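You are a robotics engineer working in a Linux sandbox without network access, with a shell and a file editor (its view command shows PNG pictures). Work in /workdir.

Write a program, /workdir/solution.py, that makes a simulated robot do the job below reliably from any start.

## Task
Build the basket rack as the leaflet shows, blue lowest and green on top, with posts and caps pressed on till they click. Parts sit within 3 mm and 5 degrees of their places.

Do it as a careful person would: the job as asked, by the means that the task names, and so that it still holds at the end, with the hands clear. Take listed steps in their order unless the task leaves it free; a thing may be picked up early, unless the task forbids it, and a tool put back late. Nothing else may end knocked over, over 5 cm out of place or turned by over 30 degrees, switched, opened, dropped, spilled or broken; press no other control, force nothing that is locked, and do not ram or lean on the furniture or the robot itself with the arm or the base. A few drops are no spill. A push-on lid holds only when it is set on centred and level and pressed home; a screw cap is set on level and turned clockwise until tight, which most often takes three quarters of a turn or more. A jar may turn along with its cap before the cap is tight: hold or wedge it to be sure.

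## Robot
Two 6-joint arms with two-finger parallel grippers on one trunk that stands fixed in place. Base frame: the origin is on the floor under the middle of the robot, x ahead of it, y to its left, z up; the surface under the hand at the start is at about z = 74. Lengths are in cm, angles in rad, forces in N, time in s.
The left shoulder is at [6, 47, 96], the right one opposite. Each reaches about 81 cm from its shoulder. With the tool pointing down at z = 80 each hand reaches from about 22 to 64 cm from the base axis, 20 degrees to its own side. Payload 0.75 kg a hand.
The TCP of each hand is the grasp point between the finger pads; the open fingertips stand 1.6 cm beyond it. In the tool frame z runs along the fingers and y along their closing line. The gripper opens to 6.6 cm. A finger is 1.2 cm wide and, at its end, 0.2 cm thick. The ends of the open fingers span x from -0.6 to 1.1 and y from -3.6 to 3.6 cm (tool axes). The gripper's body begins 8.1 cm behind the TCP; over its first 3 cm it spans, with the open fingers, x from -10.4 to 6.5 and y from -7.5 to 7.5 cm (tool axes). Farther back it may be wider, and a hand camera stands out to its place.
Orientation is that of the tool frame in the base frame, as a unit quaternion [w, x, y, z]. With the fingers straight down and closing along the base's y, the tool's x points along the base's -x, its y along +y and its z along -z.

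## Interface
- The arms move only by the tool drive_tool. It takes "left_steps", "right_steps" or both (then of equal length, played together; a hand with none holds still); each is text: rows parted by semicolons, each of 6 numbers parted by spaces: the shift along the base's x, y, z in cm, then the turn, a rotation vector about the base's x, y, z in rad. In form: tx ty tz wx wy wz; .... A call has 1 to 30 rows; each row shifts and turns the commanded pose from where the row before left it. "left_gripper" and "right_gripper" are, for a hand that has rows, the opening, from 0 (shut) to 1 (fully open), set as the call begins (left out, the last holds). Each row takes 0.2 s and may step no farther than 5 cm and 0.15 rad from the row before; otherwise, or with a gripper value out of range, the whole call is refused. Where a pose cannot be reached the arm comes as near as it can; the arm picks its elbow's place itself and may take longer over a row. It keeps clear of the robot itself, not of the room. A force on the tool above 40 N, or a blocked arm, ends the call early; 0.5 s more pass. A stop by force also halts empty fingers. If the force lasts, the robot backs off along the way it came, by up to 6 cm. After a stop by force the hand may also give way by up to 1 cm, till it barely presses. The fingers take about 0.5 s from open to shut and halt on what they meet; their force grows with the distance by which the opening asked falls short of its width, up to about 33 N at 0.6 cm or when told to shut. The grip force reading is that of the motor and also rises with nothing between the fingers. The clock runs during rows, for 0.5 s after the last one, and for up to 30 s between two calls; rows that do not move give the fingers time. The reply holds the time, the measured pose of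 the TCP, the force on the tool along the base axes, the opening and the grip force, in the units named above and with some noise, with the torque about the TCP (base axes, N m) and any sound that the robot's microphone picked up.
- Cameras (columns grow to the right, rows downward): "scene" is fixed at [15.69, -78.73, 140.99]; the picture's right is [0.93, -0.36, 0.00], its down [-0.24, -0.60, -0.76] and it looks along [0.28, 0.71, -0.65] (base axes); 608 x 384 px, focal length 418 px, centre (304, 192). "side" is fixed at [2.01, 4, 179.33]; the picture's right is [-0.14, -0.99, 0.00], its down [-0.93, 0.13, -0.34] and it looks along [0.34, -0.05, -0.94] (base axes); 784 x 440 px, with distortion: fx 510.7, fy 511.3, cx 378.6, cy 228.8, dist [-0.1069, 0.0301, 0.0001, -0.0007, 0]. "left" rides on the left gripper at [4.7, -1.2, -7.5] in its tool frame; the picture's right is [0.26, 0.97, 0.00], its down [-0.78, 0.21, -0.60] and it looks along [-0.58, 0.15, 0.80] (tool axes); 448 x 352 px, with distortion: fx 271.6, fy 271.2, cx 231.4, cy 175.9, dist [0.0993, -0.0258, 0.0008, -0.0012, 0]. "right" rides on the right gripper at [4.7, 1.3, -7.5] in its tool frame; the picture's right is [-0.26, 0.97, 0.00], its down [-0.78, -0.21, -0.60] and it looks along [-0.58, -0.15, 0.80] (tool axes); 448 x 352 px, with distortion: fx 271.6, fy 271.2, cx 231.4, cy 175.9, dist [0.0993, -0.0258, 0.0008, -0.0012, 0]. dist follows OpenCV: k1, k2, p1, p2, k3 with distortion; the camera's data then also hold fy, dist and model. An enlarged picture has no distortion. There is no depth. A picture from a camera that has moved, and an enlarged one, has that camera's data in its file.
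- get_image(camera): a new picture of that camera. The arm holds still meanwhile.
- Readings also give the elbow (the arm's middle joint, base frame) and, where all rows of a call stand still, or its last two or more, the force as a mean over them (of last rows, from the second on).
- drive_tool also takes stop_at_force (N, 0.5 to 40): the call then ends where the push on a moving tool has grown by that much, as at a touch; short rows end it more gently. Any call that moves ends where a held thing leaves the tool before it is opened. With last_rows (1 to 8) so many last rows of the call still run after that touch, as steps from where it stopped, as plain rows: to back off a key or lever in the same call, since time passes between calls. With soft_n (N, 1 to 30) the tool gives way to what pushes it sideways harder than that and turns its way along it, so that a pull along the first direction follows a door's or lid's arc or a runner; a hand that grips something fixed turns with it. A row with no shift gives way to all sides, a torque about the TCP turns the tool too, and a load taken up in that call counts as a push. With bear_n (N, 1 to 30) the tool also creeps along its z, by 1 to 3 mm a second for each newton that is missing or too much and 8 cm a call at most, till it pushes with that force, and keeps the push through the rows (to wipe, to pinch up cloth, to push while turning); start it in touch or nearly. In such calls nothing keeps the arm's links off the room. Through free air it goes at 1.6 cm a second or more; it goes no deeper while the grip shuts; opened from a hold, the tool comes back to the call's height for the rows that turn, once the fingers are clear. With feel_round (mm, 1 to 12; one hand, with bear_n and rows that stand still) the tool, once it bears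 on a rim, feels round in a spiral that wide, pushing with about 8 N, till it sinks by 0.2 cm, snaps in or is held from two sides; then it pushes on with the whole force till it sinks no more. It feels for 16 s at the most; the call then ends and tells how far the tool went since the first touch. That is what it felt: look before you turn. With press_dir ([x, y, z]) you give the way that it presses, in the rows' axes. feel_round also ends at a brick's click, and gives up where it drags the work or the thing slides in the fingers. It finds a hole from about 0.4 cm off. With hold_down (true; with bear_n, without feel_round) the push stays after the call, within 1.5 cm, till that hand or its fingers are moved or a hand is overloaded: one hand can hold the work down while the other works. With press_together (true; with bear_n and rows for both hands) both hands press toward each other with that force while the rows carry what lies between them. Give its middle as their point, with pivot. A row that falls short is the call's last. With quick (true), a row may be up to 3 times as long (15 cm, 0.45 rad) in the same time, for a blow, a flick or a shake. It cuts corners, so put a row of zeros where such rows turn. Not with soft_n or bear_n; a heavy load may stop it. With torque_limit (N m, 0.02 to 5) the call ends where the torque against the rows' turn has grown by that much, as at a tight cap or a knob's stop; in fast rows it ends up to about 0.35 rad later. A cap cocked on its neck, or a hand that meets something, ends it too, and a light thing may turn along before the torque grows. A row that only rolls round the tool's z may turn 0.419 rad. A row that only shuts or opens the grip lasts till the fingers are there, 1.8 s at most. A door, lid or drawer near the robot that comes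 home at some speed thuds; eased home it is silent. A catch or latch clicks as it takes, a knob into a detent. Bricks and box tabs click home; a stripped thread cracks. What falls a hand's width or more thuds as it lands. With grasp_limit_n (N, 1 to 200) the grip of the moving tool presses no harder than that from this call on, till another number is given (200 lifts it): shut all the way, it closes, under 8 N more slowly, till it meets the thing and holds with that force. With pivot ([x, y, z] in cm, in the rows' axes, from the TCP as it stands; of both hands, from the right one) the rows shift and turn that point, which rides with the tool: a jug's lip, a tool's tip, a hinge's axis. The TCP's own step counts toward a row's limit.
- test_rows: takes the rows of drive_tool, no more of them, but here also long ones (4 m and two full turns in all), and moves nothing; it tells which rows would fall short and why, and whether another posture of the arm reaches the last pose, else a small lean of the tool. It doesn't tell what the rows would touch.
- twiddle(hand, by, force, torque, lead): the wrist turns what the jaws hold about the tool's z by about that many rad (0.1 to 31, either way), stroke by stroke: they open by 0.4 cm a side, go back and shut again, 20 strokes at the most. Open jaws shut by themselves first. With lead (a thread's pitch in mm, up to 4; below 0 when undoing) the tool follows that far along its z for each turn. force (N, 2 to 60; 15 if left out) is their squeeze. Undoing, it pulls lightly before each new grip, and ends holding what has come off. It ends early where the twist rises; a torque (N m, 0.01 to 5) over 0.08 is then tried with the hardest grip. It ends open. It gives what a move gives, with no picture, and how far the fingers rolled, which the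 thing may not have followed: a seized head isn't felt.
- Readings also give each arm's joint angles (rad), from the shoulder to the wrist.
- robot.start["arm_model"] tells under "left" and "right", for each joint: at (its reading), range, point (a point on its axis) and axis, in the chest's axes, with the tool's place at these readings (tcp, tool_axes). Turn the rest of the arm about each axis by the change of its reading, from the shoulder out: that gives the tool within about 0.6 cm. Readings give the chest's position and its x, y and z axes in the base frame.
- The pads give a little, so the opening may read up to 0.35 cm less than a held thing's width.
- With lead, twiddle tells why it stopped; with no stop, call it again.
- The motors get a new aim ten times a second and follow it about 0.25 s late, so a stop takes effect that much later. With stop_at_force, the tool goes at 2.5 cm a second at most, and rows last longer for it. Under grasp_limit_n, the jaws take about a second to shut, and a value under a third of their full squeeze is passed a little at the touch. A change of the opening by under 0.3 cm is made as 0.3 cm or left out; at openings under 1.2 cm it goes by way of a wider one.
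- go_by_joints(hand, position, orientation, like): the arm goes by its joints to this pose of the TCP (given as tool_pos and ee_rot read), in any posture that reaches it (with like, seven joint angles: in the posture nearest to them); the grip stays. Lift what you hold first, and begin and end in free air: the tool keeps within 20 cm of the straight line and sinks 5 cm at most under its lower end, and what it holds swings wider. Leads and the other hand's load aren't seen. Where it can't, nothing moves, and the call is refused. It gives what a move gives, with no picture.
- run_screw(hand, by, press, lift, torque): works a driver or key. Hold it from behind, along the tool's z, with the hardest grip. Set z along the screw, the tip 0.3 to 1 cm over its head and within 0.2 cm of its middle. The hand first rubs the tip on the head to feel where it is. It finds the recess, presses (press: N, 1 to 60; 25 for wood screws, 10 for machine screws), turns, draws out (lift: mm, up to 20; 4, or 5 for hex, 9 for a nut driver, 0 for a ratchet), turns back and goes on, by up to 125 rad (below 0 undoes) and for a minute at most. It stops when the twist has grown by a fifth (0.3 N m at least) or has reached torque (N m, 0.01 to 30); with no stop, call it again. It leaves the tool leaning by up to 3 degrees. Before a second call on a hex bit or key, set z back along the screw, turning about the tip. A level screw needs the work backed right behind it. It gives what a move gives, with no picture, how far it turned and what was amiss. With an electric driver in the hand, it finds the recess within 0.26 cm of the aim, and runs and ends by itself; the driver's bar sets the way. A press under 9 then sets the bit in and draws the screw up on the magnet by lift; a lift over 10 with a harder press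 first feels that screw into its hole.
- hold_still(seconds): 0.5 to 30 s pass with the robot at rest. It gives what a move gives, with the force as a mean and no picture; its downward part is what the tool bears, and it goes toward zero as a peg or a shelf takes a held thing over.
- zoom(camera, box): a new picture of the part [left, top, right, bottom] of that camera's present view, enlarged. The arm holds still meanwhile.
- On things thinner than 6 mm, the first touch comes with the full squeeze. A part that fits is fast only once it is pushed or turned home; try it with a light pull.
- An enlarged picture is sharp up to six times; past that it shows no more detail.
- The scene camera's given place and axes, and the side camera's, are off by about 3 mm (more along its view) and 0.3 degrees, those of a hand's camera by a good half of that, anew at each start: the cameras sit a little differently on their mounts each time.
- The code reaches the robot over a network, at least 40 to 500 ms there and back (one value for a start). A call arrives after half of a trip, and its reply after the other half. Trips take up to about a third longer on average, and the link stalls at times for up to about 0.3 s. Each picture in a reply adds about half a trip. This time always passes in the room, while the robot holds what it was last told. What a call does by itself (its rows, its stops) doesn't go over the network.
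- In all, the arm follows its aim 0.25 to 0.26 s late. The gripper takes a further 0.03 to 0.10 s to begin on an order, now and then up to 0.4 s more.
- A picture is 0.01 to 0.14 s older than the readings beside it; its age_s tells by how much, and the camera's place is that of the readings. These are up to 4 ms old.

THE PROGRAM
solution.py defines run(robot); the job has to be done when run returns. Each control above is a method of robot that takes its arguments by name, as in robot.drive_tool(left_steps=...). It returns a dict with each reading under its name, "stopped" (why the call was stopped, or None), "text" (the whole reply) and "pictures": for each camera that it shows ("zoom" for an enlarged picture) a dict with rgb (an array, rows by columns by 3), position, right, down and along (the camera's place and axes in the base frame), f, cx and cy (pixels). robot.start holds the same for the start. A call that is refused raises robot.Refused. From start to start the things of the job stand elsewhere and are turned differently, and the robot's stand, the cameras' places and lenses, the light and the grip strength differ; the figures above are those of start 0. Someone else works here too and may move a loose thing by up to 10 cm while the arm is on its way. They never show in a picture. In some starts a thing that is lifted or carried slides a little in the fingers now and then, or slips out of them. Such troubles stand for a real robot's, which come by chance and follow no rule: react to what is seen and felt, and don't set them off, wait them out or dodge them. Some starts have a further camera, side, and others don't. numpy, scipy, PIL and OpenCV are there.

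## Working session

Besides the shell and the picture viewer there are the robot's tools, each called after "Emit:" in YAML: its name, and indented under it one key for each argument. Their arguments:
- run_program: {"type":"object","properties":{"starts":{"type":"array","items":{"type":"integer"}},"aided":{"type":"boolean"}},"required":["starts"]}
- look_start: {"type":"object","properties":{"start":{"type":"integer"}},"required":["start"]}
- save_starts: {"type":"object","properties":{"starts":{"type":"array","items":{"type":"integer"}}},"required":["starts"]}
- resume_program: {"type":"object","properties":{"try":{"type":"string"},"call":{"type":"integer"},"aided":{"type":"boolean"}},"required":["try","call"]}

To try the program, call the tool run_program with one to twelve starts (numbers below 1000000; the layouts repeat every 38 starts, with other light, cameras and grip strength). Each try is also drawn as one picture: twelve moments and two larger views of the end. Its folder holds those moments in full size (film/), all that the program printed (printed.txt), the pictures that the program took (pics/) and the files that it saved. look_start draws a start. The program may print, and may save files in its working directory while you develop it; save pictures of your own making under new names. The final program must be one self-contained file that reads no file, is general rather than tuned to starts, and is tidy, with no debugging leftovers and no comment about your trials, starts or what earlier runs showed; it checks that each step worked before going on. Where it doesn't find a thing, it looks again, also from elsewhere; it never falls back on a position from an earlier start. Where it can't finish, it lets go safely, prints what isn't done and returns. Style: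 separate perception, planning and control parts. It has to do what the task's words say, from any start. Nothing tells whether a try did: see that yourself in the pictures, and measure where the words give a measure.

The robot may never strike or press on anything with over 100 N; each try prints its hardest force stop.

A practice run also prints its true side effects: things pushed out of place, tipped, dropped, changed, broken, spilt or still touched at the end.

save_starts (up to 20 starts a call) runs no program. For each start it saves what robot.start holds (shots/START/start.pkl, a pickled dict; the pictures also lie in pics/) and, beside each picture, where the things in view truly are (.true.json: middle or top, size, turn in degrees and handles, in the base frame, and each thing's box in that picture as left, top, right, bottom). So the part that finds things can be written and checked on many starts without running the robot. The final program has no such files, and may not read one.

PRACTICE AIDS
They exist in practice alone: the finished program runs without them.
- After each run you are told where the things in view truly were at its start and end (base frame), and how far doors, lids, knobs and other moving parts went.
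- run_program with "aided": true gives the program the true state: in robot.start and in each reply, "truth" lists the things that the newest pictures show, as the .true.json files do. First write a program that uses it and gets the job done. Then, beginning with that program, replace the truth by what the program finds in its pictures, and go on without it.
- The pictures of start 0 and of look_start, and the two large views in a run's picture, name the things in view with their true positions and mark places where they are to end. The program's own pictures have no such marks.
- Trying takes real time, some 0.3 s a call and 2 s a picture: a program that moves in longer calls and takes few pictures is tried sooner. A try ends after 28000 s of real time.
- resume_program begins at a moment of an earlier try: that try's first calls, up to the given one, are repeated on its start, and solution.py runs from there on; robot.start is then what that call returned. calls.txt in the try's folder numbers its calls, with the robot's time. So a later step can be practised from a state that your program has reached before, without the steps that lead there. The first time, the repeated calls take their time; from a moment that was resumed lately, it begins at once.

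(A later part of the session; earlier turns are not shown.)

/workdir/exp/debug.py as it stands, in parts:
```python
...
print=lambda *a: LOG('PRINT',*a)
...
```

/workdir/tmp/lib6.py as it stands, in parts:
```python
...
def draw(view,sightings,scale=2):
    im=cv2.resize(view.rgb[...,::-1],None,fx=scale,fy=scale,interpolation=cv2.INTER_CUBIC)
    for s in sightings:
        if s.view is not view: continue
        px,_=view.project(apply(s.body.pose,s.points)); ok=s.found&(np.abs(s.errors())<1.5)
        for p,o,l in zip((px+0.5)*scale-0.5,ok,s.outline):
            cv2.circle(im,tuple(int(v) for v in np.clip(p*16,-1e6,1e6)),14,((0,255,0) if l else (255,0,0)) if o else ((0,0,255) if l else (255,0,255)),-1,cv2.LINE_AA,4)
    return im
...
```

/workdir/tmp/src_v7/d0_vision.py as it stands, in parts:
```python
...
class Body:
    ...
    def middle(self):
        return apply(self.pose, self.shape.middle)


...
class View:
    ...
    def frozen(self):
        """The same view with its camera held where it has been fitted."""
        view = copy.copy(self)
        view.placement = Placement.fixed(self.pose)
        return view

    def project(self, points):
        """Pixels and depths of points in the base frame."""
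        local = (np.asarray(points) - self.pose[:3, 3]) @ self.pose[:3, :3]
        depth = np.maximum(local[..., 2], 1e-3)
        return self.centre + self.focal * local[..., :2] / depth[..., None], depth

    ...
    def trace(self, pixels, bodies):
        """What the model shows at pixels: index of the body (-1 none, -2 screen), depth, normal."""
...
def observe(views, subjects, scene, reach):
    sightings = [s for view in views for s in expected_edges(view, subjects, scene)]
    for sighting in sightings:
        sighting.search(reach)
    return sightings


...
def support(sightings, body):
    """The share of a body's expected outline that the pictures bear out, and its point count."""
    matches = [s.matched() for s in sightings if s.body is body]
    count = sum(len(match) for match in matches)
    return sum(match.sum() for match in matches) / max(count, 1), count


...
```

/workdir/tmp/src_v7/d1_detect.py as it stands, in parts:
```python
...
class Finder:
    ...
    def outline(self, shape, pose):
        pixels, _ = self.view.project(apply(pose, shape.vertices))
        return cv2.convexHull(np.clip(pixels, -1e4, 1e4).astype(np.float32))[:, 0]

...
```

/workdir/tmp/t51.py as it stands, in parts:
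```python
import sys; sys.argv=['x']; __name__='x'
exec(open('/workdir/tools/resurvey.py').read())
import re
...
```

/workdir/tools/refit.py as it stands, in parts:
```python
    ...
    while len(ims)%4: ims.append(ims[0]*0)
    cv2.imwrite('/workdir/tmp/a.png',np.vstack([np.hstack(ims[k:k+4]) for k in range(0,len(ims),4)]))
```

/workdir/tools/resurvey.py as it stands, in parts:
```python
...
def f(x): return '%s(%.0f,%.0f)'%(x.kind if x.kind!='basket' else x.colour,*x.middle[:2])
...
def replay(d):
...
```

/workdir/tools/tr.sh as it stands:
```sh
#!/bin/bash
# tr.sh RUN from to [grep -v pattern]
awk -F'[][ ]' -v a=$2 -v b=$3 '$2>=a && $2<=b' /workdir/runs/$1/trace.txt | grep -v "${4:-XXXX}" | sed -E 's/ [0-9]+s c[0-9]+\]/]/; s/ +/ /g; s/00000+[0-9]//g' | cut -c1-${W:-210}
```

Emit:
run_program:
  starts: [85,51,56,40,79,80,81,82,83,84,86,87]
  aided: true

```text
start 85: the program ran to its end; ended at 1523 s after 1140 calls; force stops 0; side effects: none; picture: runs/020_start85/film.png
truly, at the start (base frame, cm): rack basket middle [42.4, -0.1, 76.8], turned -180.0 degrees; rack basket middle [45.6, 34.3, 76.8], turned -95.0 degrees; rack basket middle [50.5, -32.5, 76.8], turned -81.0 degrees; basket divider middle [25.0, 16.8, 76.0], turned 1.0 degrees; hook-on cup middle [25.6, 46.7, 76.5], turned 124.0 degrees; hook-on cup middle [20.8, -21.8, 76.5], turned -170.0 degrees; rack post middle [52.8, 19.7, 75.0], turned -1.0 degrees; rack post middle [38.1, 17.2, 75.0], turned 149.0 degrees; rack post middle [30.7, 33.5, 75.0], turned -131.0 degrees; rack post middle [23.1, 30.7, 75.0], turned 90.0 degrees; rack post middle [23.0, -8.2, 75.0], turned 92.0 degrees; rack post middle [45.5, -15.3, 75.0], turned 132.0 degrees; rack post middle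 [32.4, -25.4, 75.0], turned -134.0 degrees; rack post middle [26.9, -40.5, 75.0], turned -48.0 degrees; corner cap middle [34.0, -15.3, 75.2], turned -174.0 degrees; corner cap middle [22.4, 0.6, 75.2], turned -58.0 degrees
truly, at the end (base frame, cm): rack basket middle [37.1, 0.2, 76.9], turned 89.0 degrees; rack basket middle [37.0, 0.2, 88.4], turned -91.0 degrees; rack basket middle [37.1, 0.2, 99.9], turned -91.0 degrees; basket divider middle [37.1, 0.2, 99.4], turned 179.0 degrees; hook-on cup middle [37.2, 11.7, 99.3], turned 179.0 degrees; hook-on cup middle [36.7, -11.2, 99.3], turned -1.0 degrees; rack post middle [43.6, 9.4, 94.1], turned 59.0 degrees; rack post middle [30.8, 9.7, 82.6], turned 31.0 degrees; rack post middle [43.6, 9.5, 82.6], turned -167.0 degrees; rack post middle [30.8, 9.7, 94.1], turned 43.0 degrees; rack post middle [43.3, -9.4, 94.1], turned -28.0 degrees; rack post middle [30.5, -9.1, 94.1], turned -51.0 degrees; rack post middle [30.5, -9.1, 82.6], turned -79.0 degrees; rack post middle [43.3, -9.3, 82.6], turned 151.0 degrees; corner cap middle [43.3, -9.3, 102.7], turned 66.0 degrees; corner cap middle [30.5, -9.1, 102.7], turned 156.0 degrees

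start 51: the program ran to its end; ended at 1705 s after 1068 calls; force stops 0; side effects: none; picture: runs/020_start51/film.png
truly, at the start (base frame, cm): rack basket middle [49.7, -3.8, 76.8], turned 86.0 degrees; rack basket middle [48.5, 26.4, 76.8], turned 90.0 degrees; rack basket middle [57.7, -38.0, 76.8], turned 57.0 degrees; basket divider middle [22.9, -1.6, 76.0], turned -80.0 degrees; hook-on cup middle [34.0, 22.0, 76.5], turned -80.0 degrees; hook-on cup middle [34.3, -26.7, 76.5], turned -145.0 degrees; rack post middle [29.1, -12.1, 75.0], turned -118.0 degrees; rack post middle [36.0, 31.2, 75.0], turned -84.0 degrees; rack post middle [34.9, 11.6, 75.0], turned 136.0 degrees; rack post middle [28.8, 39.5, 75.0], turned 121.0 degrees; rack post middle [33.2, -54.4, 75.0], turned -17.0 degrees; rack post middle [34.8, -1.0, 75.0], turned 21.0 degrees; rack post middle [55.5, -20.5, 75.0], turned 61.0 degrees; rack post middle [37.8, -45.0, 75.0], turned 131.0 degrees; corner cap middle [27.2, 16.8, 75.2], turned 17.0 degrees; corner cap middle [35.2, -17.2, 75.2], turned 79.0 degrees
truly, at the end (base frame, cm): rack basket middle [39.7, 2.7, 76.9], turned 79.0 degrees; rack basket middle [39.8, 2.7, 88.4], turned 79.0 degrees; rack basket middle [39.8, 2.7, 99.9], turned 80.0 degrees; basket divider middle [39.9, 2.7, 99.4], turned 169.0 degrees; hook-on cup middle [42.0, 13.9, 99.3], turned 170.0 degrees; hook-on cup middle [37.9, -8.6, 99.3], turned -10.0 degrees; rack post middle [31.7, -5.4, 82.6], turned -81.0 degrees; rack post middle [35.2, 13.1, 82.6], turned -131.0 degrees; rack post middle [47.7, 10.8, 82.6], turned -50.0 degrees; rack post middle [47.8, 10.8, 94.1], turned 65.0 degrees; rack post middle [31.8, -5.4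, 94.1], turned 155.0 degrees; rack post middle [44.3, -7.7, 82.6], turned 145.0 degrees; rack post middle [35.2, 13.1, 94.1], turned -144.0 degrees; rack post middle [44.4, -7.7, 94.1], turned -70.0 degrees; corner cap middle [35.2, 13.1, 102.7], turned 92.0 degrees; corner cap middle [44.4, -7.7, 102.7], turned -77.0 degrees

start 56: the program ran to its end; ended at 1015 s after 691 calls; force stops 0; side effects: none; picture: runs/020_start56/film.png
truly, at the start (base frame, cm): rack basket middle [49.2, 6.5, 76.8], turned -111.0 degrees; rack basket middle [51.8, 33.5, 76.8], turned -88.0 degrees; rack basket middle [59.4, -29.9, 76.8], turned 119.0 degrees; basket divider middle [35.0, -18.9, 76.0], turned 162.0 degrees; hook-on cup middle [29.1, 8.3, 76.5], turned -117.0 degrees; hook-on cup middle [40.6, -32.1, 76.5], turned 158.0 degrees; rack post middle [26.4, 28.6, 75.0], turned 142.0 degrees; rack post middle [33.4, 35.2, 75.0], turned 11.0 degrees; rack post middle [36.4, 26.7, 75.0], turned -59.0 degrees; rack post middle [32.0, 16.2, 75.0], turned -40.0 degrees; rack post middle [64.2, -10.0, 75.0], turned 119.0 degrees; rack post middle [28.9, -39.4, 75.0], turned -95.0 degrees; rack post middle [26.3, -33.6, 75.0], turned 16.0 degrees; rack post middle [43.8, -45.3, 75.0], turned 98.0 degrees; corner cap middle [25.0, 19.0, 75.2], turned -75.0 degrees; corner cap middle [38.9, -12.3, 75.2], turned 53.0 degrees
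truly, at the end (base frame, cm): rack basket middle [32.8, -0.2, 76.9], turned -80.0 degrees; rack basket middle [32.8, -0.2, 88.4], turned -80.0 degrees; rack basket middle [59.4, -29.9, 76.8], turned 119.0 degrees; basket divider middle [35.0, -18.9, 76.0], turned 162.0 degrees; hook-on cup middle [37.3, 45.5, 76.5], turned 0.0 degrees; hook-on cup middle [34.8, -27.0, 76.5], turned 157.0 degrees; rack post middle [26.4, 28.6, 75.0], turned 142.0 degrees; rack post middle [24.8, 8.0, 82.6], turned 70.0 degrees; rack post middle [37.4, 10.2, 94.1], turned 40.0 degrees; rack post middle [37.4, 10.2, 82.6], turned -6.0 degrees; rack post middle [28.1, -10.5, 82.6], turned 6.0 degrees; rack post middle [28.9, -39.4, 75.0], turned -95.0 degrees; rack post middle [40.7, -8.3, 94.1], turned -43.0 degrees; rack post middle [40.7, -8.3, 82.6], turned -51.0 degrees; corner cap middle [25.0, 19.0, 75.2], turned -75.0 degrees; corner cap middle [38.9, -12.3, 75.2], turned 53.0 degrees

start 40: the program ran to its end; ended at 1257 s after 990 calls; force stops 0; side effects: none; picture: runs/020_start40/film.png
truly, at the start (base frame, cm): rack basket middle [56.8, -14.3, 76.8], turned -3.0 degrees; rack basket middle [52.8, 9.2, 76.8], turned -10.0 degrees; rack basket middle [66.5, -47.2, 76.8], turned 173.0 degrees; basket divider middle [31.1, -12.5, 76.0], turned -65.0 degrees; hook-on cup middle [31.6, 19.5, 76.5], turned -172.0 degrees; hook-on cup middle [32.5, -50.7, 76.5], turned -89.0 degrees; rack post middle [41.7, -13.2, 75.0], turned 103.0 degrees; rack post middle [37.4, 6.2, 75.0], turned 87.0 degrees; rack post middle [29.9, 31.6, 75.0], turned -37.0 degrees; rack post middle [39.7, 28.4, 75.0], turned -85.0 degrees; rack post middle [62.8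, -30.9, 75.0], turned 142.0 degrees; rack post middle [44.5, -46.3, 75.0], turned 3.0 degrees; rack post middle [34.0, -41.6, 75.0], turned 128.0 degrees; rack post middle [36.2, -59.4, 75.0], turned -56.0 degrees; corner cap middle [30.7, -25.1, 75.2], turned -10.0 degrees; corner cap middle [36.4, -23.2, 75.2], turned -115.0 degrees
truly, at the end (base frame, cm): rack basket middle [31.8, 2.8, 76.9], turned 90.0 degrees; rack basket middle [31.8, 2.8, 88.4], turned -90.0 degrees; rack basket middle [31.8, 2.7, 99.9], turned -90.0 degrees; basket divider middle [31.7, 2.7, 99.4], turned 0.0 degrees; hook-on cup middle [31.7, 14.2, 99.3], turned -180.0 degrees; hook-on cup middle [31.9, -8.7, 99.3], turned 0.0 degrees; rack post middle [25.3, 12.1, 94.1], turned -50.0 degrees; rack post middle [38.2, 12.2, 82.6], turned -147.0 degrees; rack post middle [38.1, 12.2, 94.1], turned -134.0 degrees; rack post middle [25.4, 12.2, 82.6], turned 75.0 degrees; rack post middle [38.2, -6.6, 82.6], turned -43.0 degrees; rack post middle [25.5, -6.7, 94.1], turned 164.0 degrees; rack post middle [25.4, -6.6, 82.6], turned -61.0 degrees; rack post middle [38.3, -6.6, 94.1], turned -60.0 degrees; corner cap middle [25.5, -6.7, 102.7], turned 116.0 degrees; corner cap middle [25.3, 12.1, 102.7], turned 78.0 degrees

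start 79: the program ran to its end; ended at 1289 s after 1048 calls; force stops 0; side effects: none; picture: runs/020_start79/film.png
truly, at the start (base frame, cm): rack basket middle [55.0, 0.8, 76.8], turned -59.0 degrees; rack basket middle [54.0, 32.0, 76.8], turned -90.0 degrees; rack basket middle [61.8, -24.6, 76.8], turned 0.0 degrees; basket divider middle [34.1, -0.2, 76.0], turned -66.0 degrees; hook-on cup middle [30.8, 29.7, 76.5], turned -13.0 degrees; hook-on cup middle [46.0, -30.9, 76.5], turned 0.0 degrees; rack post middle [52.6, 49.6, 75.0], turned -63.0 degrees; rack post middle [33.8, 10.8, 75.0], turned 141.0 degrees; rack post middle [39.1, 21.5, 75.0], turned -82.0 degrees; rack post middle [39.0, 44.7, 75.0], turned -109.0 degrees; rack post middle [33.9, -20.0, 75.0], turned 8.0 degrees; rack post middle [35.2, -39.8, 75.0], turned 103.0 degrees; rack post middle [36.0, -26.6, 75.0], turned -39.0 degrees; rack post middle [56.9, -38.9, 75.0], turned -61.0 degrees; corner cap middle [40.4, 33.6, 75.2], turned 63.0 degrees; corner cap middle [29.5, -11.9, 75.2], turned 171.0 degrees
truly, at the end (base frame, cm): rack basket middle [35.9, 1.7, 76.9], turned -88.0 degrees; rack basket middle [35.9, 1.7, 88.4], turned -88.0 degrees; rack basket middle [35.9, 1.7, 99.9], turned 92.0 degrees; basket divider middle [35.9, 1.8, 99.4], turned -178.0 degrees; hook-on cup middle [35.6, 13.2, 99.3], turned -178.0 degrees; hook-on cup middle [36.2, -9.7, 99.3], turned 2.0 degrees; rack post middle [29.2, 10.9, 94.1], turned -144.0 degrees; rack post middle [42.0, 11.3, 82.6], turned 50.0 degrees; rack post middle [42.0, 11.3, 94.1], turned -138.0 degrees; rack post middle [29.2, 10.9, 82.6], turned 48.0 degrees; rack post middle [29.8, -7.9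, 82.6], turned -29.0 degrees; rack post middle [42.5, -7.5, 82.6], turned -64.0 degrees; rack post middle [42.6, -7.5, 94.1], turned -59.0 degrees; rack post middle [29.8, -7.9, 94.1], turned -48.0 degrees; corner cap middle [42.0, 11.3, 102.7], turned -112.0 degrees; corner cap middle [29.8, -7.9, 102.7], turned 28.0 degrees

start 80: the program ran to its end; ended at 1182 s after 1100 calls; force stops 0; side effects: none; picture: runs/020_start80/film.png
truly, at the start (base frame, cm): rack basket middle [52.0, -7.0, 76.8], turned -90.0 degrees; rack basket middle [55.0, 23.1, 76.8], turned -90.0 degrees; rack basket middle [59.6, -36.5, 76.8], turned 167.0 degrees; basket divider middle [33.6, 12.3, 76.0], turned 142.0 degrees; hook-on cup middle [30.2, 22.9, 76.5], turned -140.0 degrees; hook-on cup middle [41.9, -32.7, 76.5], turned 64.0 degrees; rack post middle [43.9, 9.7, 75.0], turned -82.0 degrees; rack post middle [30.7, 3.1, 75.0], turned -159.0 degrees; rack post middle [41.6, 24.4, 75.0], turned 79.0 degrees; rack post middle [31.5, 42.3, 75.0], turned 123.0 degrees; rack post middle [36.3, -6.7, 75.0], turned 148.0 degrees; rack post middle [41.2, -22.4, 75.0], turned -123.0 degrees; rack post middle [41.0, -44.8, 75.0], turned -64.0 degrees; rack post middle [31.1, -24.3, 75.0], turned -113.0 degrees; corner cap middle [64.5, 9.0, 75.2], turned -78.0 degrees; corner cap middle [40.7, 0.3, 75.2], turned 68.0 degrees
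truly, at the end (base frame, cm): rack basket middle [35.7, 0.1, 76.9], turned -89.0 degrees; rack basket middle [35.7, 0.2, 88.4], turned -89.0 degrees; rack basket middle [35.8, 0.2, 99.9], turned -89.0 degrees; basket divider middle [35.8, 0.2, 99.4], turned 1.0 degrees; hook-on cup middle [35.6, 11.7, 99.3], turned -179.0 degrees; hook-on cup middle [36.0, -11.2, 99.3], turned 1.0 degrees; rack post middle [29.2, 9.4, 82.6], turned 37.0 degrees; rack post middle [29.2, 9.5, 94.1], turned 62.0 degrees; rack post middle [29.5, -9.4, 82.6], turned -73.0 degrees; rack post middle [42.3, -9.1, 94.1], turned -59.0 degrees; rack post middle [42.3, -9.1, 82.6], turned 150.0 degrees; rack post middle [29.5, -9.3, 94.1], turned -59.0 degrees; corner cap middle [29.5, -9.3, 102.7], turned -96.0 degrees; corner cap middle [42.3, -9.1, 102.7], turned 99.0 degrees; corner cap middle [42.0, 9.7, 102.7], turned 79.0 degrees; corner cap middle [29.2, 9.5, 102.7], turned -4.0 degrees

start 81: the program ran to its end; ended at 1459 s after 1039 calls; force stops 0; side effects: none; picture: runs/020_start81/film.png
truly, at the start (base frame, cm): rack basket middle [49.1, 1.0, 76.8], turned -176.0 degrees; rack basket middle [53.4, 34.3, 76.8], turned -89.0 degrees; rack basket middle [58.7, -40.0, 76.8], turned 110.0 degrees; basket divider middle [32.5, 7.0, 76.0], turned -71.0 degrees; hook-on cup middle [33.7, 22.0, 76.5], turned 84.0 degrees; hook-on cup middle [30.0, -11.3, 76.5], turned 29.0 degrees; rack post middle [67.2, 21.6, 75.0], turned 94.0 degrees; rack post middle [35.4, 33.2, 75.0], turned -91.0 degrees; rack post middle [28.3, 37.7, 75.0], turned 11.0 degrees; rack post middle [45.5, 15.2, 75.0], turned -13.0 degrees; rack post middle [33.2, -40.0,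 75.0], turned -35.0 degrees; rack post middle [43.2, -25.4, 75.0], turned 66.0 degrees; rack post middle [59.9, -22.7, 75.0], turned 9.0 degrees; rack post middle [33.0, -21.6, 75.0], turned 26.0 degrees; corner cap middle [28.2, 45.0, 75.2], turned -140.0 degrees; corner cap middle [46.9, -13.1, 75.2], turned 22.0 degrees
truly, at the end (base frame, cm): rack basket middle [34.5, 0.0, 76.9], turned 80.0 degrees; rack basket middle [34.5, -0.1, 88.4], turned -100.0 degrees; rack basket middle [34.5, 0.0, 99.9], turned 80.0 degrees; basket divider middle [34.6, -0.1, 99.4], turned 170.0 degrees; hook-on cup middle [36.5, 11.3, 99.3], turned 170.0 degrees; hook-on cup middle [32.7, -11.3, 99.3], turned -10.0 degrees; rack post middle [42.4, 8.1, 82.6], turned 66.0 degrees; rack post middle [42.4, 8.1, 94.1], turned 66.0 degrees; rack post middle [39.2, -10.4, 94.1], turned -55.0 degrees; rack post middle [39.1, -10.4, 82.6], turned -85.0 degrees; rack post middle [26.6, -8.2, 94.1], turned -81.0 degrees; rack post middle [26.5, -8.2, 82.6], turned -72.0 degrees; corner cap middle [42.5, 8.1, 102.7], turned -29.0 degrees; corner cap middle [29.8, 10.3, 102.7], turned -61.0 degrees; corner cap middle [26.6, -8.2, 102.7], turned 130.0 degrees; corner cap middle [39.2, -10.4, 102.7], turned -34.0 degrees

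start 82: the program ran to its end; ended at 1292 s after 1005 calls; force stops 0; side effects: none; picture: runs/020_start82/film.png
truly, at the start (base frame, cm): rack basket middle [56.6, 3.5, 76.8], turned 2.0 degrees; rack basket middle [54.9, 23.9, 76.8], turned -87.0 degrees; rack basket middle [64.3, -31.7, 76.8], turned 22.0 degrees; basket divider middle [66.2, -7.8, 76.0], turned -2.0 degrees; hook-on cup middle [36.1, 21.9, 76.5], turned 84.0 degrees; hook-on cup middle [44.3, -29.2, 76.5], turned -75.0 degrees; rack post middle [39.0, 1.1, 75.0], turned 83.0 degrees; rack post middle [32.7, 14.4, 75.0], turned 158.0 degrees; rack post middle [38.0, 41.1, 75.0], turned -144.0 degrees; rack post middle [36.7, 30.7, 75.0], turned 47.0 degrees; rack post middle [39.0, -13.8, 75.0], turned -27.0 degrees; rack post middle [29.4, -11.5, 75.0], turned 102.0 degrees; rack post middle [40.3, -40.8, 75.0], turned 10.0 degrees; rack post middle [51.0, -47.7, 75.0], turned -119.0 degrees; corner cap middle [50.0, -15.1, 75.2], turned -99.0 degrees; corner cap middle [42.3, 11.6, 75.2], turned 60.0 degrees
truly, at the end (base frame, cm): rack basket middle [40.3, -3.2, 76.9], turned 91.0 degrees; rack basket middle [40.3, -3.2, 88.4], turned -89.0 degrees; rack basket middle [40.4, -3.3, 99.9], turned 91.0 degrees; basket divider middle [40.5, -3.2, 99.4], turned -179.0 degrees; hook-on cup middle [40.3, 8.2, 99.3], turned -179.0 degrees; hook-on cup middle [40.6, -14.7, 99.3], turned 1.0 degrees; rack post middle [46.5, 6.3, 82.6], turned -155.0 degrees; rack post middle [33.8, 6.1, 94.1], turned 61.0 degrees; rack post middle [33.7, 6.1, 82.6], turned 31.0 degrees; rack post middle [46.6, 6.3, 94.1], turned 76.0 degrees; rack post middle [34.0, -12.7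, 82.6], turned 132.0 degrees; rack post middle [46.9, -12.5, 94.1], turned -86.0 degrees; rack post middle [34.1, -12.7, 94.1], turned 151.0 degrees; rack post middle [46.8, -12.5, 82.6], turned -60.0 degrees; corner cap middle [34.1, -12.8, 102.7], turned 120.0 degrees; corner cap middle [33.8, 6.0, 102.7], turned 62.0 degrees

start 83: the program ran to its end; ended at 1104 s after 1040 calls; force stops 0; side effects: none; picture: runs/020_start83/film.png
truly, at the start (base frame, cm): rack basket middle [47.0, -2.0, 76.8], turned -90.0 degrees; rack basket middle [47.6, 27.8, 76.8], turned -95.0 degrees; rack basket middle [65.1, -29.6, 76.8], turned -29.0 degrees; basket divider middle [22.6, -9.5, 76.0], turned -81.0 degrees; hook-on cup middle [30.6, 45.8, 76.5], turned 79.0 degrees; hook-on cup middle [36.2, -30.0, 76.5], turned 54.0 degrees; rack post middle [25.8, 24.4, 75.0], turned 149.0 degrees; rack post middle [28.7, 34.0, 75.0], turned -41.0 degrees; rack post middle [34.6, 12.8, 75.0], turned -102.0 degrees; rack post middle [53.1, 11.3, 75.0], turned 41.0 degrees; rack post middle [47.5, -26.3, 75.0], turned -56.0 degrees; rack post middle [26.6, 3.8, 75.0], turned -165.0 degrees; rack post middle [36.3, -17.4, 75.0], turned -60.0 degrees; rack post middle [34.3, -40.4, 75.0], turned -163.0 degrees; corner cap middle [35.8, 24.5, 75.2], turned 83.0 degrees; corner cap middle [42.2, 13.1, 75.2], turned 173.0 degrees
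truly, at the end (base frame, cm): rack basket middle [37.4, -0.3, 76.9], turned -90.0 degrees; rack basket middle [37.5, -0.3, 88.4], turned -89.0 degrees; rack basket middle [37.5, -0.4, 99.9], turned 91.0 degrees; basket divider middle [37.5, -0.3, 99.4], turned 1.0 degrees; hook-on cup middle [37.5, 11.1, 99.3], turned -179.0 degrees; hook-on cup middle [37.6, -11.8, 99.3], turned 1.0 degrees; rack post middle [31.0, 9.1, 82.6], turned 79.0 degrees; rack post middle [43.8, 9.2, 94.1], turned 166.0 degrees; rack post middle [43.8, 9.1, 82.6], turned 67.0 degrees; rack post middle [31.0, 9.0, 94.1], turned 42.0 degrees; rack post middle [31.1, -9.7, 82.6], turned -65.0 degrees; rack post middle [43.9, -9.6, 94.1], turned -49.0 degrees; rack post middle [43.9, -9.7, 82.6], turned -59.0 degrees; rack post middle [31.1, -9.8, 94.1], turned -76.0 degrees; corner cap middle [43.8, 9.1, 102.7], turned 3.0 degrees; corner cap middle [31.2, -9.8, 102.7], turned -111.0 degrees

start 84: the program ran to its end; ended at 1649 s after 1044 calls; force stops 0; side effects: none; picture: runs/020_start84/film.png
truly, at the start (base frame, cm): rack basket middle [54.9, -2.1, 76.8], turned -82.0 degrees; rack basket middle [61.3, 32.3, 76.8], turned -76.0 degrees; rack basket middle [66.5, -29.4, 76.8], turned -137.0 degrees; basket divider middle [38.6, 6.1, 76.0], turned -86.0 degrees; hook-on cup middle [34.5, 25.5, 76.5], turned 54.0 degrees; hook-on cup middle [40.8, -50.0, 76.5], turned 116.0 degrees; rack post middle [32.7, 15.2, 75.0], turned 2.0 degrees; rack post middle [37.4, 39.5, 75.0], turned 114.0 degrees; rack post middle [47.3, 28.3, 75.0], turned -78.0 degrees; rack post middle [45.9, 42.1, 75.0], turned -60.0 degrees; rack post middle [45.5, -39.6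, 75.0], turned -146.0 degrees; rack post middle [38.6, -24.4, 75.0], turned 54.0 degrees; rack post middle [29.6, -26.4, 75.0], turned 85.0 degrees; rack post middle [34.0, -36.8, 75.0], turned -140.0 degrees; corner cap middle [42.6, 0.2, 75.2], turned -172.0 degrees; corner cap middle [61.3, 15.2, 75.2], turned -91.0 degrees
truly, at the end (base frame, cm): rack basket middle [36.8, 1.2, 76.9], turned -91.0 degrees; rack basket middle [36.9, 1.3, 88.4], turned -91.0 degrees; rack basket middle [36.9, 1.3, 99.9], turned -91.0 degrees; basket divider middle [37.0, 1.4, 99.4], turned 179.0 degrees; hook-on cup middle [37.0, 12.8, 99.3], turned 179.0 degrees; hook-on cup middle [36.8, -10.1, 99.3], turned -1.0 degrees; rack post middle [43.4, 10.6, 94.1], turned 50.0 degrees; rack post middle [30.6, 10.7, 82.6], turned 29.0 degrees; rack post middle [43.4, 10.5, 82.6], turned 60.0 degrees; rack post middle [30.6, 10.7, 94.1], turned 40.0 degrees; rack post middle [43.1, -8.2, 94.1], turned -61.0 degrees; rack post middle [30.3, -8.1, 82.6], turned -30.0 degrees; rack post middle [43.1, -8.3, 82.6], turned -61.0 degrees; rack post middle [30.3, -8.1, 94.1], turned -61.0 degrees; corner cap middle [43.4, 10.6, 102.7], turned 76.0 degrees; corner cap middle [30.6, 10.8, 102.7], turned 175.0 degrees

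start 86: the program ran to its end; ended at 1159 s after 1001 calls; force stops 0; side effects: none; picture: runs/020_start86/film.png
truly, at the start (base frame, cm): rack basket middle [52.0, -2.0, 76.8], turned -90.0 degrees; rack basket middle [55.4, 27.5, 76.8], turned -100.0 degrees; rack basket middle [50.5, -36.7, 76.8], turned 9.0 degrees; basket divider middle [41.1, 0.8, 76.0], turned -93.0 degrees; hook-on cup middle [39.2, 42.5, 76.5], turned 18.0 degrees; hook-on cup middle [34.0, -3.2, 76.5], turned -74.0 degrees; rack post middle [51.3, 11.7, 75.0], turned 160.0 degrees; rack post middle [34.5, 19.9, 75.0], turned 57.0 degrees; rack post middle [44.4, 11.3, 75.0], turned 166.0 degrees; rack post middle [31.0, 30.0, 75.0], turned 128.0 degrees; rack post middle [38.4, -14.8, 75.0], turned 124.0 degrees; rack post middle [64.9, -19.1, 75.0], turned -53.0 degrees; rack post middle [30.2, -38.6, 75.0], turned 85.0 degrees; rack post middle [50.2, -19.6, 75.0], turned 153.0 degrees; corner cap middle [66.9, -11.0, 75.2], turned 143.0 degrees; corner cap middle [30.5, 6.8, 75.2], turned -155.0 degrees
truly, at the end (base frame, cm): rack basket middle [35.6, 2.1, 76.9], turned -89.0 degrees; rack basket middle [35.6, 2.1, 88.4], turned -89.0 degrees; rack basket middle [35.6, 2.2, 99.9], turned 91.0 degrees; basket divider middle [35.7, 2.2, 99.4], turned 1.0 degrees; hook-on cup middle [35.5, 13.7, 99.3], turned -179.0 degrees; hook-on cup middle [35.7, -9.2, 99.3], turned 1.0 degrees; rack post middle [29.2, 11.5, 94.1], turned 72.0 degrees; rack post middle [41.9, 11.5, 82.6], turned 107.0 degrees; rack post middle [29.1, 11.4, 82.6], turned 49.0 degrees; rack post middle [42.1, -7.2, 94.1], turned -50.0 degrees; rack post middle [29.3, -7.3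, 94.1], turned -111.0 degrees; rack post middle [29.3, -7.4, 82.6], turned -90.0 degrees; rack post middle [42.1, -7.3, 82.6], turned -71.0 degrees; corner cap middle [29.2, 11.5, 102.7], turned -165.0 degrees; corner cap middle [42.1, -7.1, 102.7], turned -117.0 degrees; corner cap middle [29.3, -7.3, 102.7], turned -113.0 degrees

start 87: the program ran to its end; ended at 1200 s after 1068 calls; force stops 0; side effects: none; picture: runs/020_start87/film.png
truly, at the start (base frame, cm): rack basket middle [59.1, -2.3, 76.8], turned -172.0 degrees; rack basket middle [57.1, 25.5, 76.8], turned 180.0 degrees; rack basket middle [64.3, -29.3, 76.8], turned 20.0 degrees; basket divider middle [36.2, 10.5, 76.0], turned -172.0 degrees; hook-on cup middle [34.3, 40.0, 76.5], turned -80.0 degrees; hook-on cup middle [30.2, -2.6, 76.5], turned 119.0 degrees; rack post middle [38.4, 30.0, 75.0], turned 81.0 degrees; rack post middle [53.5, 12.5, 75.0], turned 126.0 degrees; rack post middle [31.6, 21.0, 75.0], turned -96.0 degrees; rack post middle [47.2, 37.4, 75.0], turned -17.0 degrees; rack post middle [28.5, -30.4, 75.0], turned -99.0 degrees; rack post middle [39.9, 2.3, 75.0], turned -57.0 degrees; rack post middle [55.3, -45.2, 75.0], turned 171.0 degrees; rack post middle [38.1, -25.9, 75.0], turned 79.0 degrees; corner cap middle [41.3, 22.3, 75.2], turned 9.0 degrees; corner cap middle [41.2, -5.4, 75.2], turned -17.0 degrees
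truly, at the end (base frame, cm): rack basket middle [35.4, -2.9, 76.9], turned -93.0 degrees; rack basket middle [35.5, -3.0, 88.4], turned 87.0 degrees; rack basket middle [35.5, -3.1, 99.9], turned 87.0 degrees; basket divider middle [35.5, -3.1, 99.4], turned -3.0 degrees; hook-on cup middle [36.3, 8.4, 99.3], turned 177.0 degrees; hook-on cup middle [34.9, -14.5, 99.3], turned -3.0 degrees; rack post middle [29.6, 6.8, 82.6], turned 87.0 degrees; rack post middle [42.4, 6.0, 94.1], turned 56.0 degrees; rack post middle [42.4, 6.1, 82.6], turned 88.0 degrees; rack post middle [29.6, 6.8, 94.1], turned -154.0 degrees; rack post middle [28.5, -12.0, 94.1], turned -64.0 degrees; rack post middle [41.2, -12.7, 82.6], turned -76.0 degrees; rack post middle [41.3, -12.8, 94.1], turned -49.0 degrees; rack post middle [28.5, -11.9, 82.6], turned -65.0 degrees; corner cap middle [42.4, 5.9, 102.7], turned -155.0 degrees; corner cap middle [28.5, -12.1, 102.7], turned 1.0 degrees
```

```bash
cd /workdir; cat > tools/sum.sh <<'E'
#!/bin/bash
for d in /workdir/runs/$1_*; do echo "$(basename $d) snaps $(grep -c 'heard: snap' $d/trace.txt) pops $(grep -c 'heard: pop' $d/trace.txt) $(grep JUDGE $d/trace.txt | cut -c1-60)"; grep "PRINT\|FAILED" $d/trace.txt | sed -E 's/ [0-9]+s c[0-9]+\]/]/; s/PRINT //; s/Setback: //' | grep -v "injected\|INJECT" | cut -c1-110; done
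E
chmod +x tools/sum.sh; tools/sum.sh 020; W=200 tools/tr.sh 020_start56 520 700 "watch True\|strays \[\]\|nudge\|views_of" | head -70
```

```text
020_start40 snaps 12 pops 0 [986 1256s c63] JUDGE 16 PASS ['post 1.5mm 0deg tilt0', 'pos
020_start51 snaps 12 pops 0 [1064 1702s c78] JUDGE 16 PASS ['cup 2.3mm 0deg tilt2', 'pos
[87] the fingers shut to 0.00 cm on the post
020_start56 snaps 6 pops 0 [687 1013s c106] JUDGE 16 FAIL ['basket 398.7mm 19deg tilt0'
[171] a post seems to have been moved
[286] a cup seems to have been moved
[463] the post isn't where it was
[612] no grasp on the post is in reach
[626] no grasp on the post is in reach
[640] no grasp on the post is in reach
[654] no grasp on the post is in reach
[668] no grasp on the post is in reach
[682] no grasp on the post is in reach
[682] FAILED Setback('too many setbacks')
020_start79 snaps 12 pops 0 [1044 1288s c103] JUDGE 16 PASS ['cup 1.5mm 0deg tilt2', 'po
020_start80 snaps 12 pops 0 [1096 1181s c137] JUDGE 18 PASS ['basket 1.4mm 0deg tilt0', 
[790] the cap isn't where it was
020_start81 snaps 12 pops 0 [1035 1457s c67] JUDGE 18 PASS ['cup 2.0mm 0deg tilt2', 'div
020_start82 snaps 12 pops 0 [1001 1290s c64] JUDGE 16 PASS ['post 2.0mm 0deg tilt0', 'po
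[523] the basket isn't where it was
020_start83 snaps 12 pops 0 [1036 1104s c83] JUDGE 16 PASS ['post 2.7mm 0deg tilt0', 'po
[95] the basket isn't where it was
[671] the cap isn't where it was
020_start84 snaps 12 pops 0 [1040 1646s c91] JUDGE 16 PASS ['cup 1.5mm 0deg tilt2', 'div
[677] the cap isn't where it was
020_start85 snaps 12 pops 0 [1136 1521s c124] JUDGE 16 PASS ['cup 2.1mm 0deg tilt2', 'cu
[511] the post lies otherwise than was thought
020_start86 snaps 12 pops 0 [997 1158s c66] JUDGE 17 PASS ['post 2.3mm 0deg tilt0', 'pos
020_start87 snaps 12 pops 0 [1064 1200s c86] JUDGE 16 PASS ['post 2.8mm 0deg tilt0', 'po
[389] the basket or the rack has shifted too far
[527] lower -0.03
[528] grip 3.95
[532] check_on post(45.3,-31.2,75.0)
[532] set_aside post(18.5,-43.0,75.0)
[532] pick T[0.5 right w2.1 sk0.0 <post(45.3,-31.2,75.0) 0.3 p[ 45. -32. 76.] z[ 0. 0.6 -0.8] q[ 0. 0.7 1.9 1. 0.9 -2.3] o3.9> -> <0 0.2 p[40. -8. 95.] z[ 0.7 -0.3 -0.6] q[ 1.2 0.5 1.4 -0.9 1.3 -1.3] 
[536] check_on post(45.3,-31.2,75.0)
[545] grip 1.95
[546] seat_held <0 0.2 p[40. -8. 95.] z[ 0.7 -0.3 -0.6] q[ 1.2 0.5 1.4 -0.9 1.3 -1.3] o3.9> [-9.4 -6.4 16. ]
[551] fit_held [1.00 0.97] right:1.00/55 side:1.00/45 slid [ 0.8 0.3 -0.6 -2.7 -4.9 -3.1] rack [-0.2 0.2 -0.5 -5.5]
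[551] seated_tool err mm/mrad [-2.8 0.3 27.3 1.2 4.1 3.5]
[559] fit_held [1.00 0.99] right:1.00/55 side:1.00/37 slid [ 0. -0. -0. 0.7 0.4 0.8] rack [ 0.3 -0.2 0.2 -0. ]
[559] seated_tool err mm/mrad [-1.4 2.4 17.8 12. 3.1 9.1]
[563] fit_held [1.00 0.99] right:1.00/55 side:1.00/43 slid [-0. 0. -0. -0.1 0. -0.1] rack [-0.2 0.2 -0.2 0.1]
[563] seated_tool err mm/mrad [-0.6 0.1 15.8 0.4 2.6 0.9]
[566] lower 0.10
[569] lower 0.13
[573] REPLY None ['heard: snap']
[574] press clicks 3
[575] grip 3.95
[576] mount
[576] pick T[1.9 left w2.1 sk0.0 <post(36.5,26.8,75.0) 1.7 p[37. 26. 76.] z[-0.3 0.6 -0.8] q[-0.7 0.9 1.4 0.2 1.5 -2.9] o3.9> -> <0 0.2 p[38. 11. 95.] z[-0.6 -0.5 -0.6] q[-0.5 0.6 1.2 -0.8 1.6 -1.1] o
[580] check_on post(36.6,26.8,75.0)
[588] grip 1.95
[589] seat_held <0 0.2 p[38. 11. 95.] z[-0.6 -0.5 -0.6] q[-0.5 0.6 1.2 -0.8 1.6 -1.1] o3.9> [ 9.4 -6.4 16. ]
[594] fit_held [0.99 0.97] scene:1.00/30 left:1.00/52 side:0.98/59 slid [ 0.7 -0.8 -0.5 -2.1 1.2 -2.9] rack [0.1 0.9 0.3 0.4]
[594] seated_tool err mm/mrad [-0.3 0.9 27.5 -2.1 0.3 -0.2]
[602] fit_held [0.99 0.98] scene:1.00/30 left:1.00/50 side:0.98/60 slid [-0. -0. 0. 0.8 -0.8 1. ] rack [ 0. 0.1 0.1 -0.1]
[602] seated_tool err mm/mrad [-1.2 -0.4 15.7 1.1 6.8 -2.9]
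[605] lower 0.08
[607] lower 0.08
[609] REPLY None ['heard: snap']
[610] press clicks 3
[611] grip 3.95
[612] mount
[612] set_aside post(18.5,-43.0,75.0)
[612] set_aside post(18.5,-43.0,75.0)
[612] SETBACK in mount no grasp on the post is in reach
[612] PRINT Setback: no grasp on the post is in reach
[612] free_hands
[616] take_stock
[626] mount
[626] set_aside post(18.5,-43.0,75.0)
[626] set_aside post(18.5,-43.0,75.0)
[626] SETBACK in mount no grasp on the post is in reach
[626] PRINT Setback: no grasp on the post is in reach
[626] free_hands
[630] take_stock
[640] mount
[640] set_aside post(18.5,-43.0,75.0)
[640] set_aside post(18.5,-43.0,75.0)
[640] SETBACK in mount no grasp on the post is in reach
[640] PRINT Setback: no grasp on the post is in reach
[640] free_hands
[644] take_stock
[654] mount
[654] set_aside post(18.5,-43.0,75.0)
[654] set_aside post(18.5,-43.0,75.0)
[654] SETBACK in mount no grasp on the post is in reach
[654] PRINT Setback: no grasp on the post is in reach
[654] free_hands
[658] take_stock
[668] mount
[668] set_aside post(18.5,-43.0,75.0)
[668] set_aside post(18.5,-43.0,75.0)
[668] SETBACK in mount no grasp on the post is in reach
[668] PRINT Setback: no grasp on the post is in reach
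[668] free_hands
[672] take_stock
[682] mount
[682] set_aside post(18.5,-43.0,75.0)
```

```bash
cd /workdir; grep "survey 1" runs/020_start56/trace.txt; W=150 tools/tr.sh 020_start56 0 200 "watch True\|strays \[\]\|nudge\|views_of" | grep "refit\|strays\|PRINT\|take_st" | head -20; ls runs/020_start56/fit0[01]*
```

```text
[42 90s c12]    survey 18 pink(51.9,33.6,76.8) blue(49.3,6.6,76.8) green(59.4,-29.9,76.8) divider(35.1,-18.8,76.0) cup(40.7,-32.1,76.5) post(32.1,16.3,75.0) post(36.5,26.8,75.0) post(64.3,-10.0,75.0) post(26.5,28.7,75.0) post(43.9,-45.4,75.0) post(33.5,35.3,75.0) cup(29.2,8.4,76.5) post(26.4,-33.6,75.0) post(18.5,-43.0,75.0) cap(49.0,-8.8,75.2) cap(25.1,19.1,75.2) cap(39.0,-12.3,75.2) cap(30.9,-29.4,75.2) site [33.  0.] 1.75
[54] PRINT INJECT drop cup(29.3,8.5,83.4)
[57] PRINT Setback: injected
[61] take_stock
[65] refit cup(29.2,8.3,76.5) [0.13 245]
[65] strays [cup(31.4,12.2,76.5)]
[104] PRINT INJECT drop blue(49.3,6.7,83.4)
[107] PRINT Setback: injected
[111] take_stock
[171] PRINT Setback: a post seems to have been moved
[175] take_stock
[185] refit post(18.5,-43.0,75.0) [0.00 0]
runs/020_start56/fit0065.jpg
```

```bash
cd /workdir; cat > tmp/t56.py <<'E'
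import sys; sys.argv=['x','-v']; __name__='x'
exec(open('/workdir/tools/resurvey.py').read())
_c=consensus
def consensus(views,body,scene):
    r=_c(views,body,scene)
    ss=[s for s in observe(views,[body],scene,2) if s.outline.sum()>=8]
    if body.kind=='post': print('      ',f(body),'%.2f'%r,' '.join('%s:%.1f/%d'%(s.view.name[:2],*support([s],body)) for s in ss))
    return r
S,T=replay('runs/020_start56')
b=[b for b in S.bodies if b.middle[0]<20][0]
ss=observe([v.frozen() for v in S.views],[b],S.bodies,2); ims=[]
for s in ss:
    im=draw(s.view,[s],2); c=(2*s.view.project(b.middle)[0]).astype(int)
    ims.append(cv2.warpAffine(im,np.float32([[1,0,200-c[0]],[0,1,200-c[1]]]),(400,400)))
cv2.imwrite('tmp/a.png',np.hstack(ims[:4]))
E
python tmp/t56.py; cat src/d3_eyes.py
```

```text
    scene 0 ['blue(49,7)', 'pink(52,34)', 'green(59,-30)', 'cup(29,8)', 'cup(40,-32)', 'divider(35,-19)', 'post(80,-59)', 'post(26,-34)', 'post(33,35)', 'post(26,29)', 'post(36,27)', 'post(32,16)', 'post(64,-10)', 'post(44,-46)', 'cap(25,19)', 'cap(39,-12)', 'cap(49,-9)', 'cap(30,-29)', 'post(77,-56)', 'post(29,-39)', 'post(78,-47)']
    side 0 ['cap(78,-41)']
    left 0 []
    left 0 []
    left 0 []
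    left 0 []
    left 0 []
    left 0 []
    left 0 ['cap(18,38)']
    left 0 []
    right 0 []
    right 0 ['post(18,-44)']
    right 0 []
    right 0 []
    right 0 []
    right 0 ['post(70,1)']
    right 0 []
    right 0 []
       post(80,-63) 0.33 sc:0.5/8 si:0.5/33 ri:0.0/8
       post(26,-34) 0.82 sc:1.0/29 le:0.4/14 ri:0.8/13 ri:1.0/45 ri:1.0/18 ri:1.0/34 ri:0.7/25
       post(33,35) 0.88 sc:0.9/34 si:0.9/32 le:1.0/41 le:1.0/49 le:0.8/42 le:1.0/44 ri:0.6/34
       post(26,29) 0.91 sc:1.0/33 si:0.9/34 le:1.0/50 le:0.9/23 le:0.9/40 le:1.0/42 ri:0.8/34
       post(36,27) 0.92 sc:0.9/36 si:0.9/33 le:0.9/41 le:1.0/41 le:0.9/40 le:1.0/45 ri:0.9/34
       post(32,16) 0.92 sc:0.9/36 si:0.9/31 le:0.9/37 le:0.9/50 le:1.0/51 ri:0.9/30 ri:0.9/18
       post(64,-10) 0.91 sc:0.8/32 si:0.9/32 le:0.8/35 ri:1.0/40 ri:1.0/41 ri:0.9/12
       post(44,-45) 0.91 sc:0.9/32 si:1.0/34 ri:1.0/39 ri:0.9/22 ri:1.0/42 ri:0.7/23
       post(77,-53) 0.49 sc:0.6/28 si:0.5/30 ri:0.4/35
       post(29,-39) 0.63 sc:0.9/30 si:0.0/22 le:0.5/31 ri:1.0/34 ri:1.0/43 ri:0.4/10 ri:0.6/32
       post(78,-46) 0.44 sc:0.5/22 si:0.5/25 ri:0.3/27
       post(18,-43) 0.61 si:0.5/15 ri:0.7/11 ri:0.6/23
       post(70,2) 0.61 sc:0.6/32 si:0.7/35 le:0.5/29 le:0.5/22 ri:0.7/14
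020_start56 6.6s 18 turned ['post(26,-34)', 'post(29,-39)'] postponed 0 dropped ['post(80,-59)', 'post(77,-56)', 'post(78,-46)', 'cap(77,-41)', 'cap(18,38)', 'post(18,-44)', 'post(70,1)'] not found [] [] maxerr 0.21


class Eyes:
    """Takes views with the robot's cameras."""

    def __init__(self, robot, arms):
        self.robot, self.arms = robot, arms
        self.lenses = {name: dict(picture, rgb=np.zeros_like(picture["rgb"]))
                       for name, picture in robot.start["pictures"].items()}
        self.fixed = {name: Placement.near(camera_pose(lens), (0.3, 0.3, 1.2, 0.005, 0.005, 0.005),
                                           camera_pose(lens))
                      for name, lens in self.lenses.items() if name not in arms}
        self.casts = {name: [] for name in self.lenses}

    def blank(self, name):
        """What a camera's view would be like now, without a picture."""
        arm = self.arms.get(name)
        pose = arm.tool @ arm.model.true_mount() if arm else self.fixed[name].pose()
        view = View(self.lenses[name], Placement.fixed(pose), (0, 0))
        view.screens = self.screens(name, pose)
        return view

    def screens(self, name, camera):
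        solids = [(PLATFORM, np.eye(4))]
        for side, arm in self.arms.items():
            solids.append((finger_shape(arm.opening, 0.12), arm.tool))
            if side != name:
                solids += arm_solids(arm.model, arm.q)
        return [(shape, inverse(camera) @ pose) for shape, pose in solids]

    def look(self, name, points=None):
        """A new view, enlarged about the points if any are given."""
        blank = self.blank(name)
        low, high = np.zeros(2), blank.size
        if points is not None:
            pixels = np.clip(blank.project(points)[0], 0, blank.size)
            half = blank.size / 2 * np.clip(((np.ptp(pixels, axis=0) + 16) / blank.size).max(), 1 / 5, 1)
            middle = np.clip((pixels.min(0) + pixels.max(0)) / 2, half, blank.size - half)
            low, high = middle - half, middle + half
        picture = self.robot.zoom(camera=name, box=[round(v) for v in (*low, *high)])["pictures"]["zoom"]
        arm, placement = self.arms.get(name), self.fixed.get(name)
        if arm:
            arm.read_q = arm.model.joints(camera_pose(picture) @ inverse(arm.model.mount), arm.read_q)
            placement = arm.model.camera_placement(arm.read_q).then(
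                Placement.near(np.eye(4), [0.04] * 3 + [0.0013] * 3))
        view = View(picture, placement)
        view.name = name
        if points is None and len(self.casts[name]) < 7:
            self.casts[name].append(view.cast)
        view.cast = np.median(self.casts[name] or [view.cast], axis=0)
        view.screens = self.screens(name, self.blank(name).pose)
        return view

    def look_at(self, bodies, scene, names, focus=None):
        """Views of the bodies by those of the named cameras that can see them."""
        views = []
        for name in names:
            points = [apply(s.body.pose, s.points[s.outline])
                      for s in expected_edges(self.blank(name), bodies, scene)]
            points = np.vstack([np.zeros((0, 3)), *points])
            if focus is not None:
                points = points[norm(points - focus, axis=1) < 15]
            if len(points) >= 5:
                views.append(self.look(name, np.vstack([points + step for step in (1.5, -1.5)])).frozen())
        return viewsTraceback (most recent call last):
  File "/workdir/tmp/t56.py", line 10, in <module>
    b=[b for b in S.bodies if b.middle[0]<20][0]
      ~~~~~~~~~~~~~~~~~~~~~~~~~~~~~~~~~~~~~~~^^^
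IndexError: list index out of range
```

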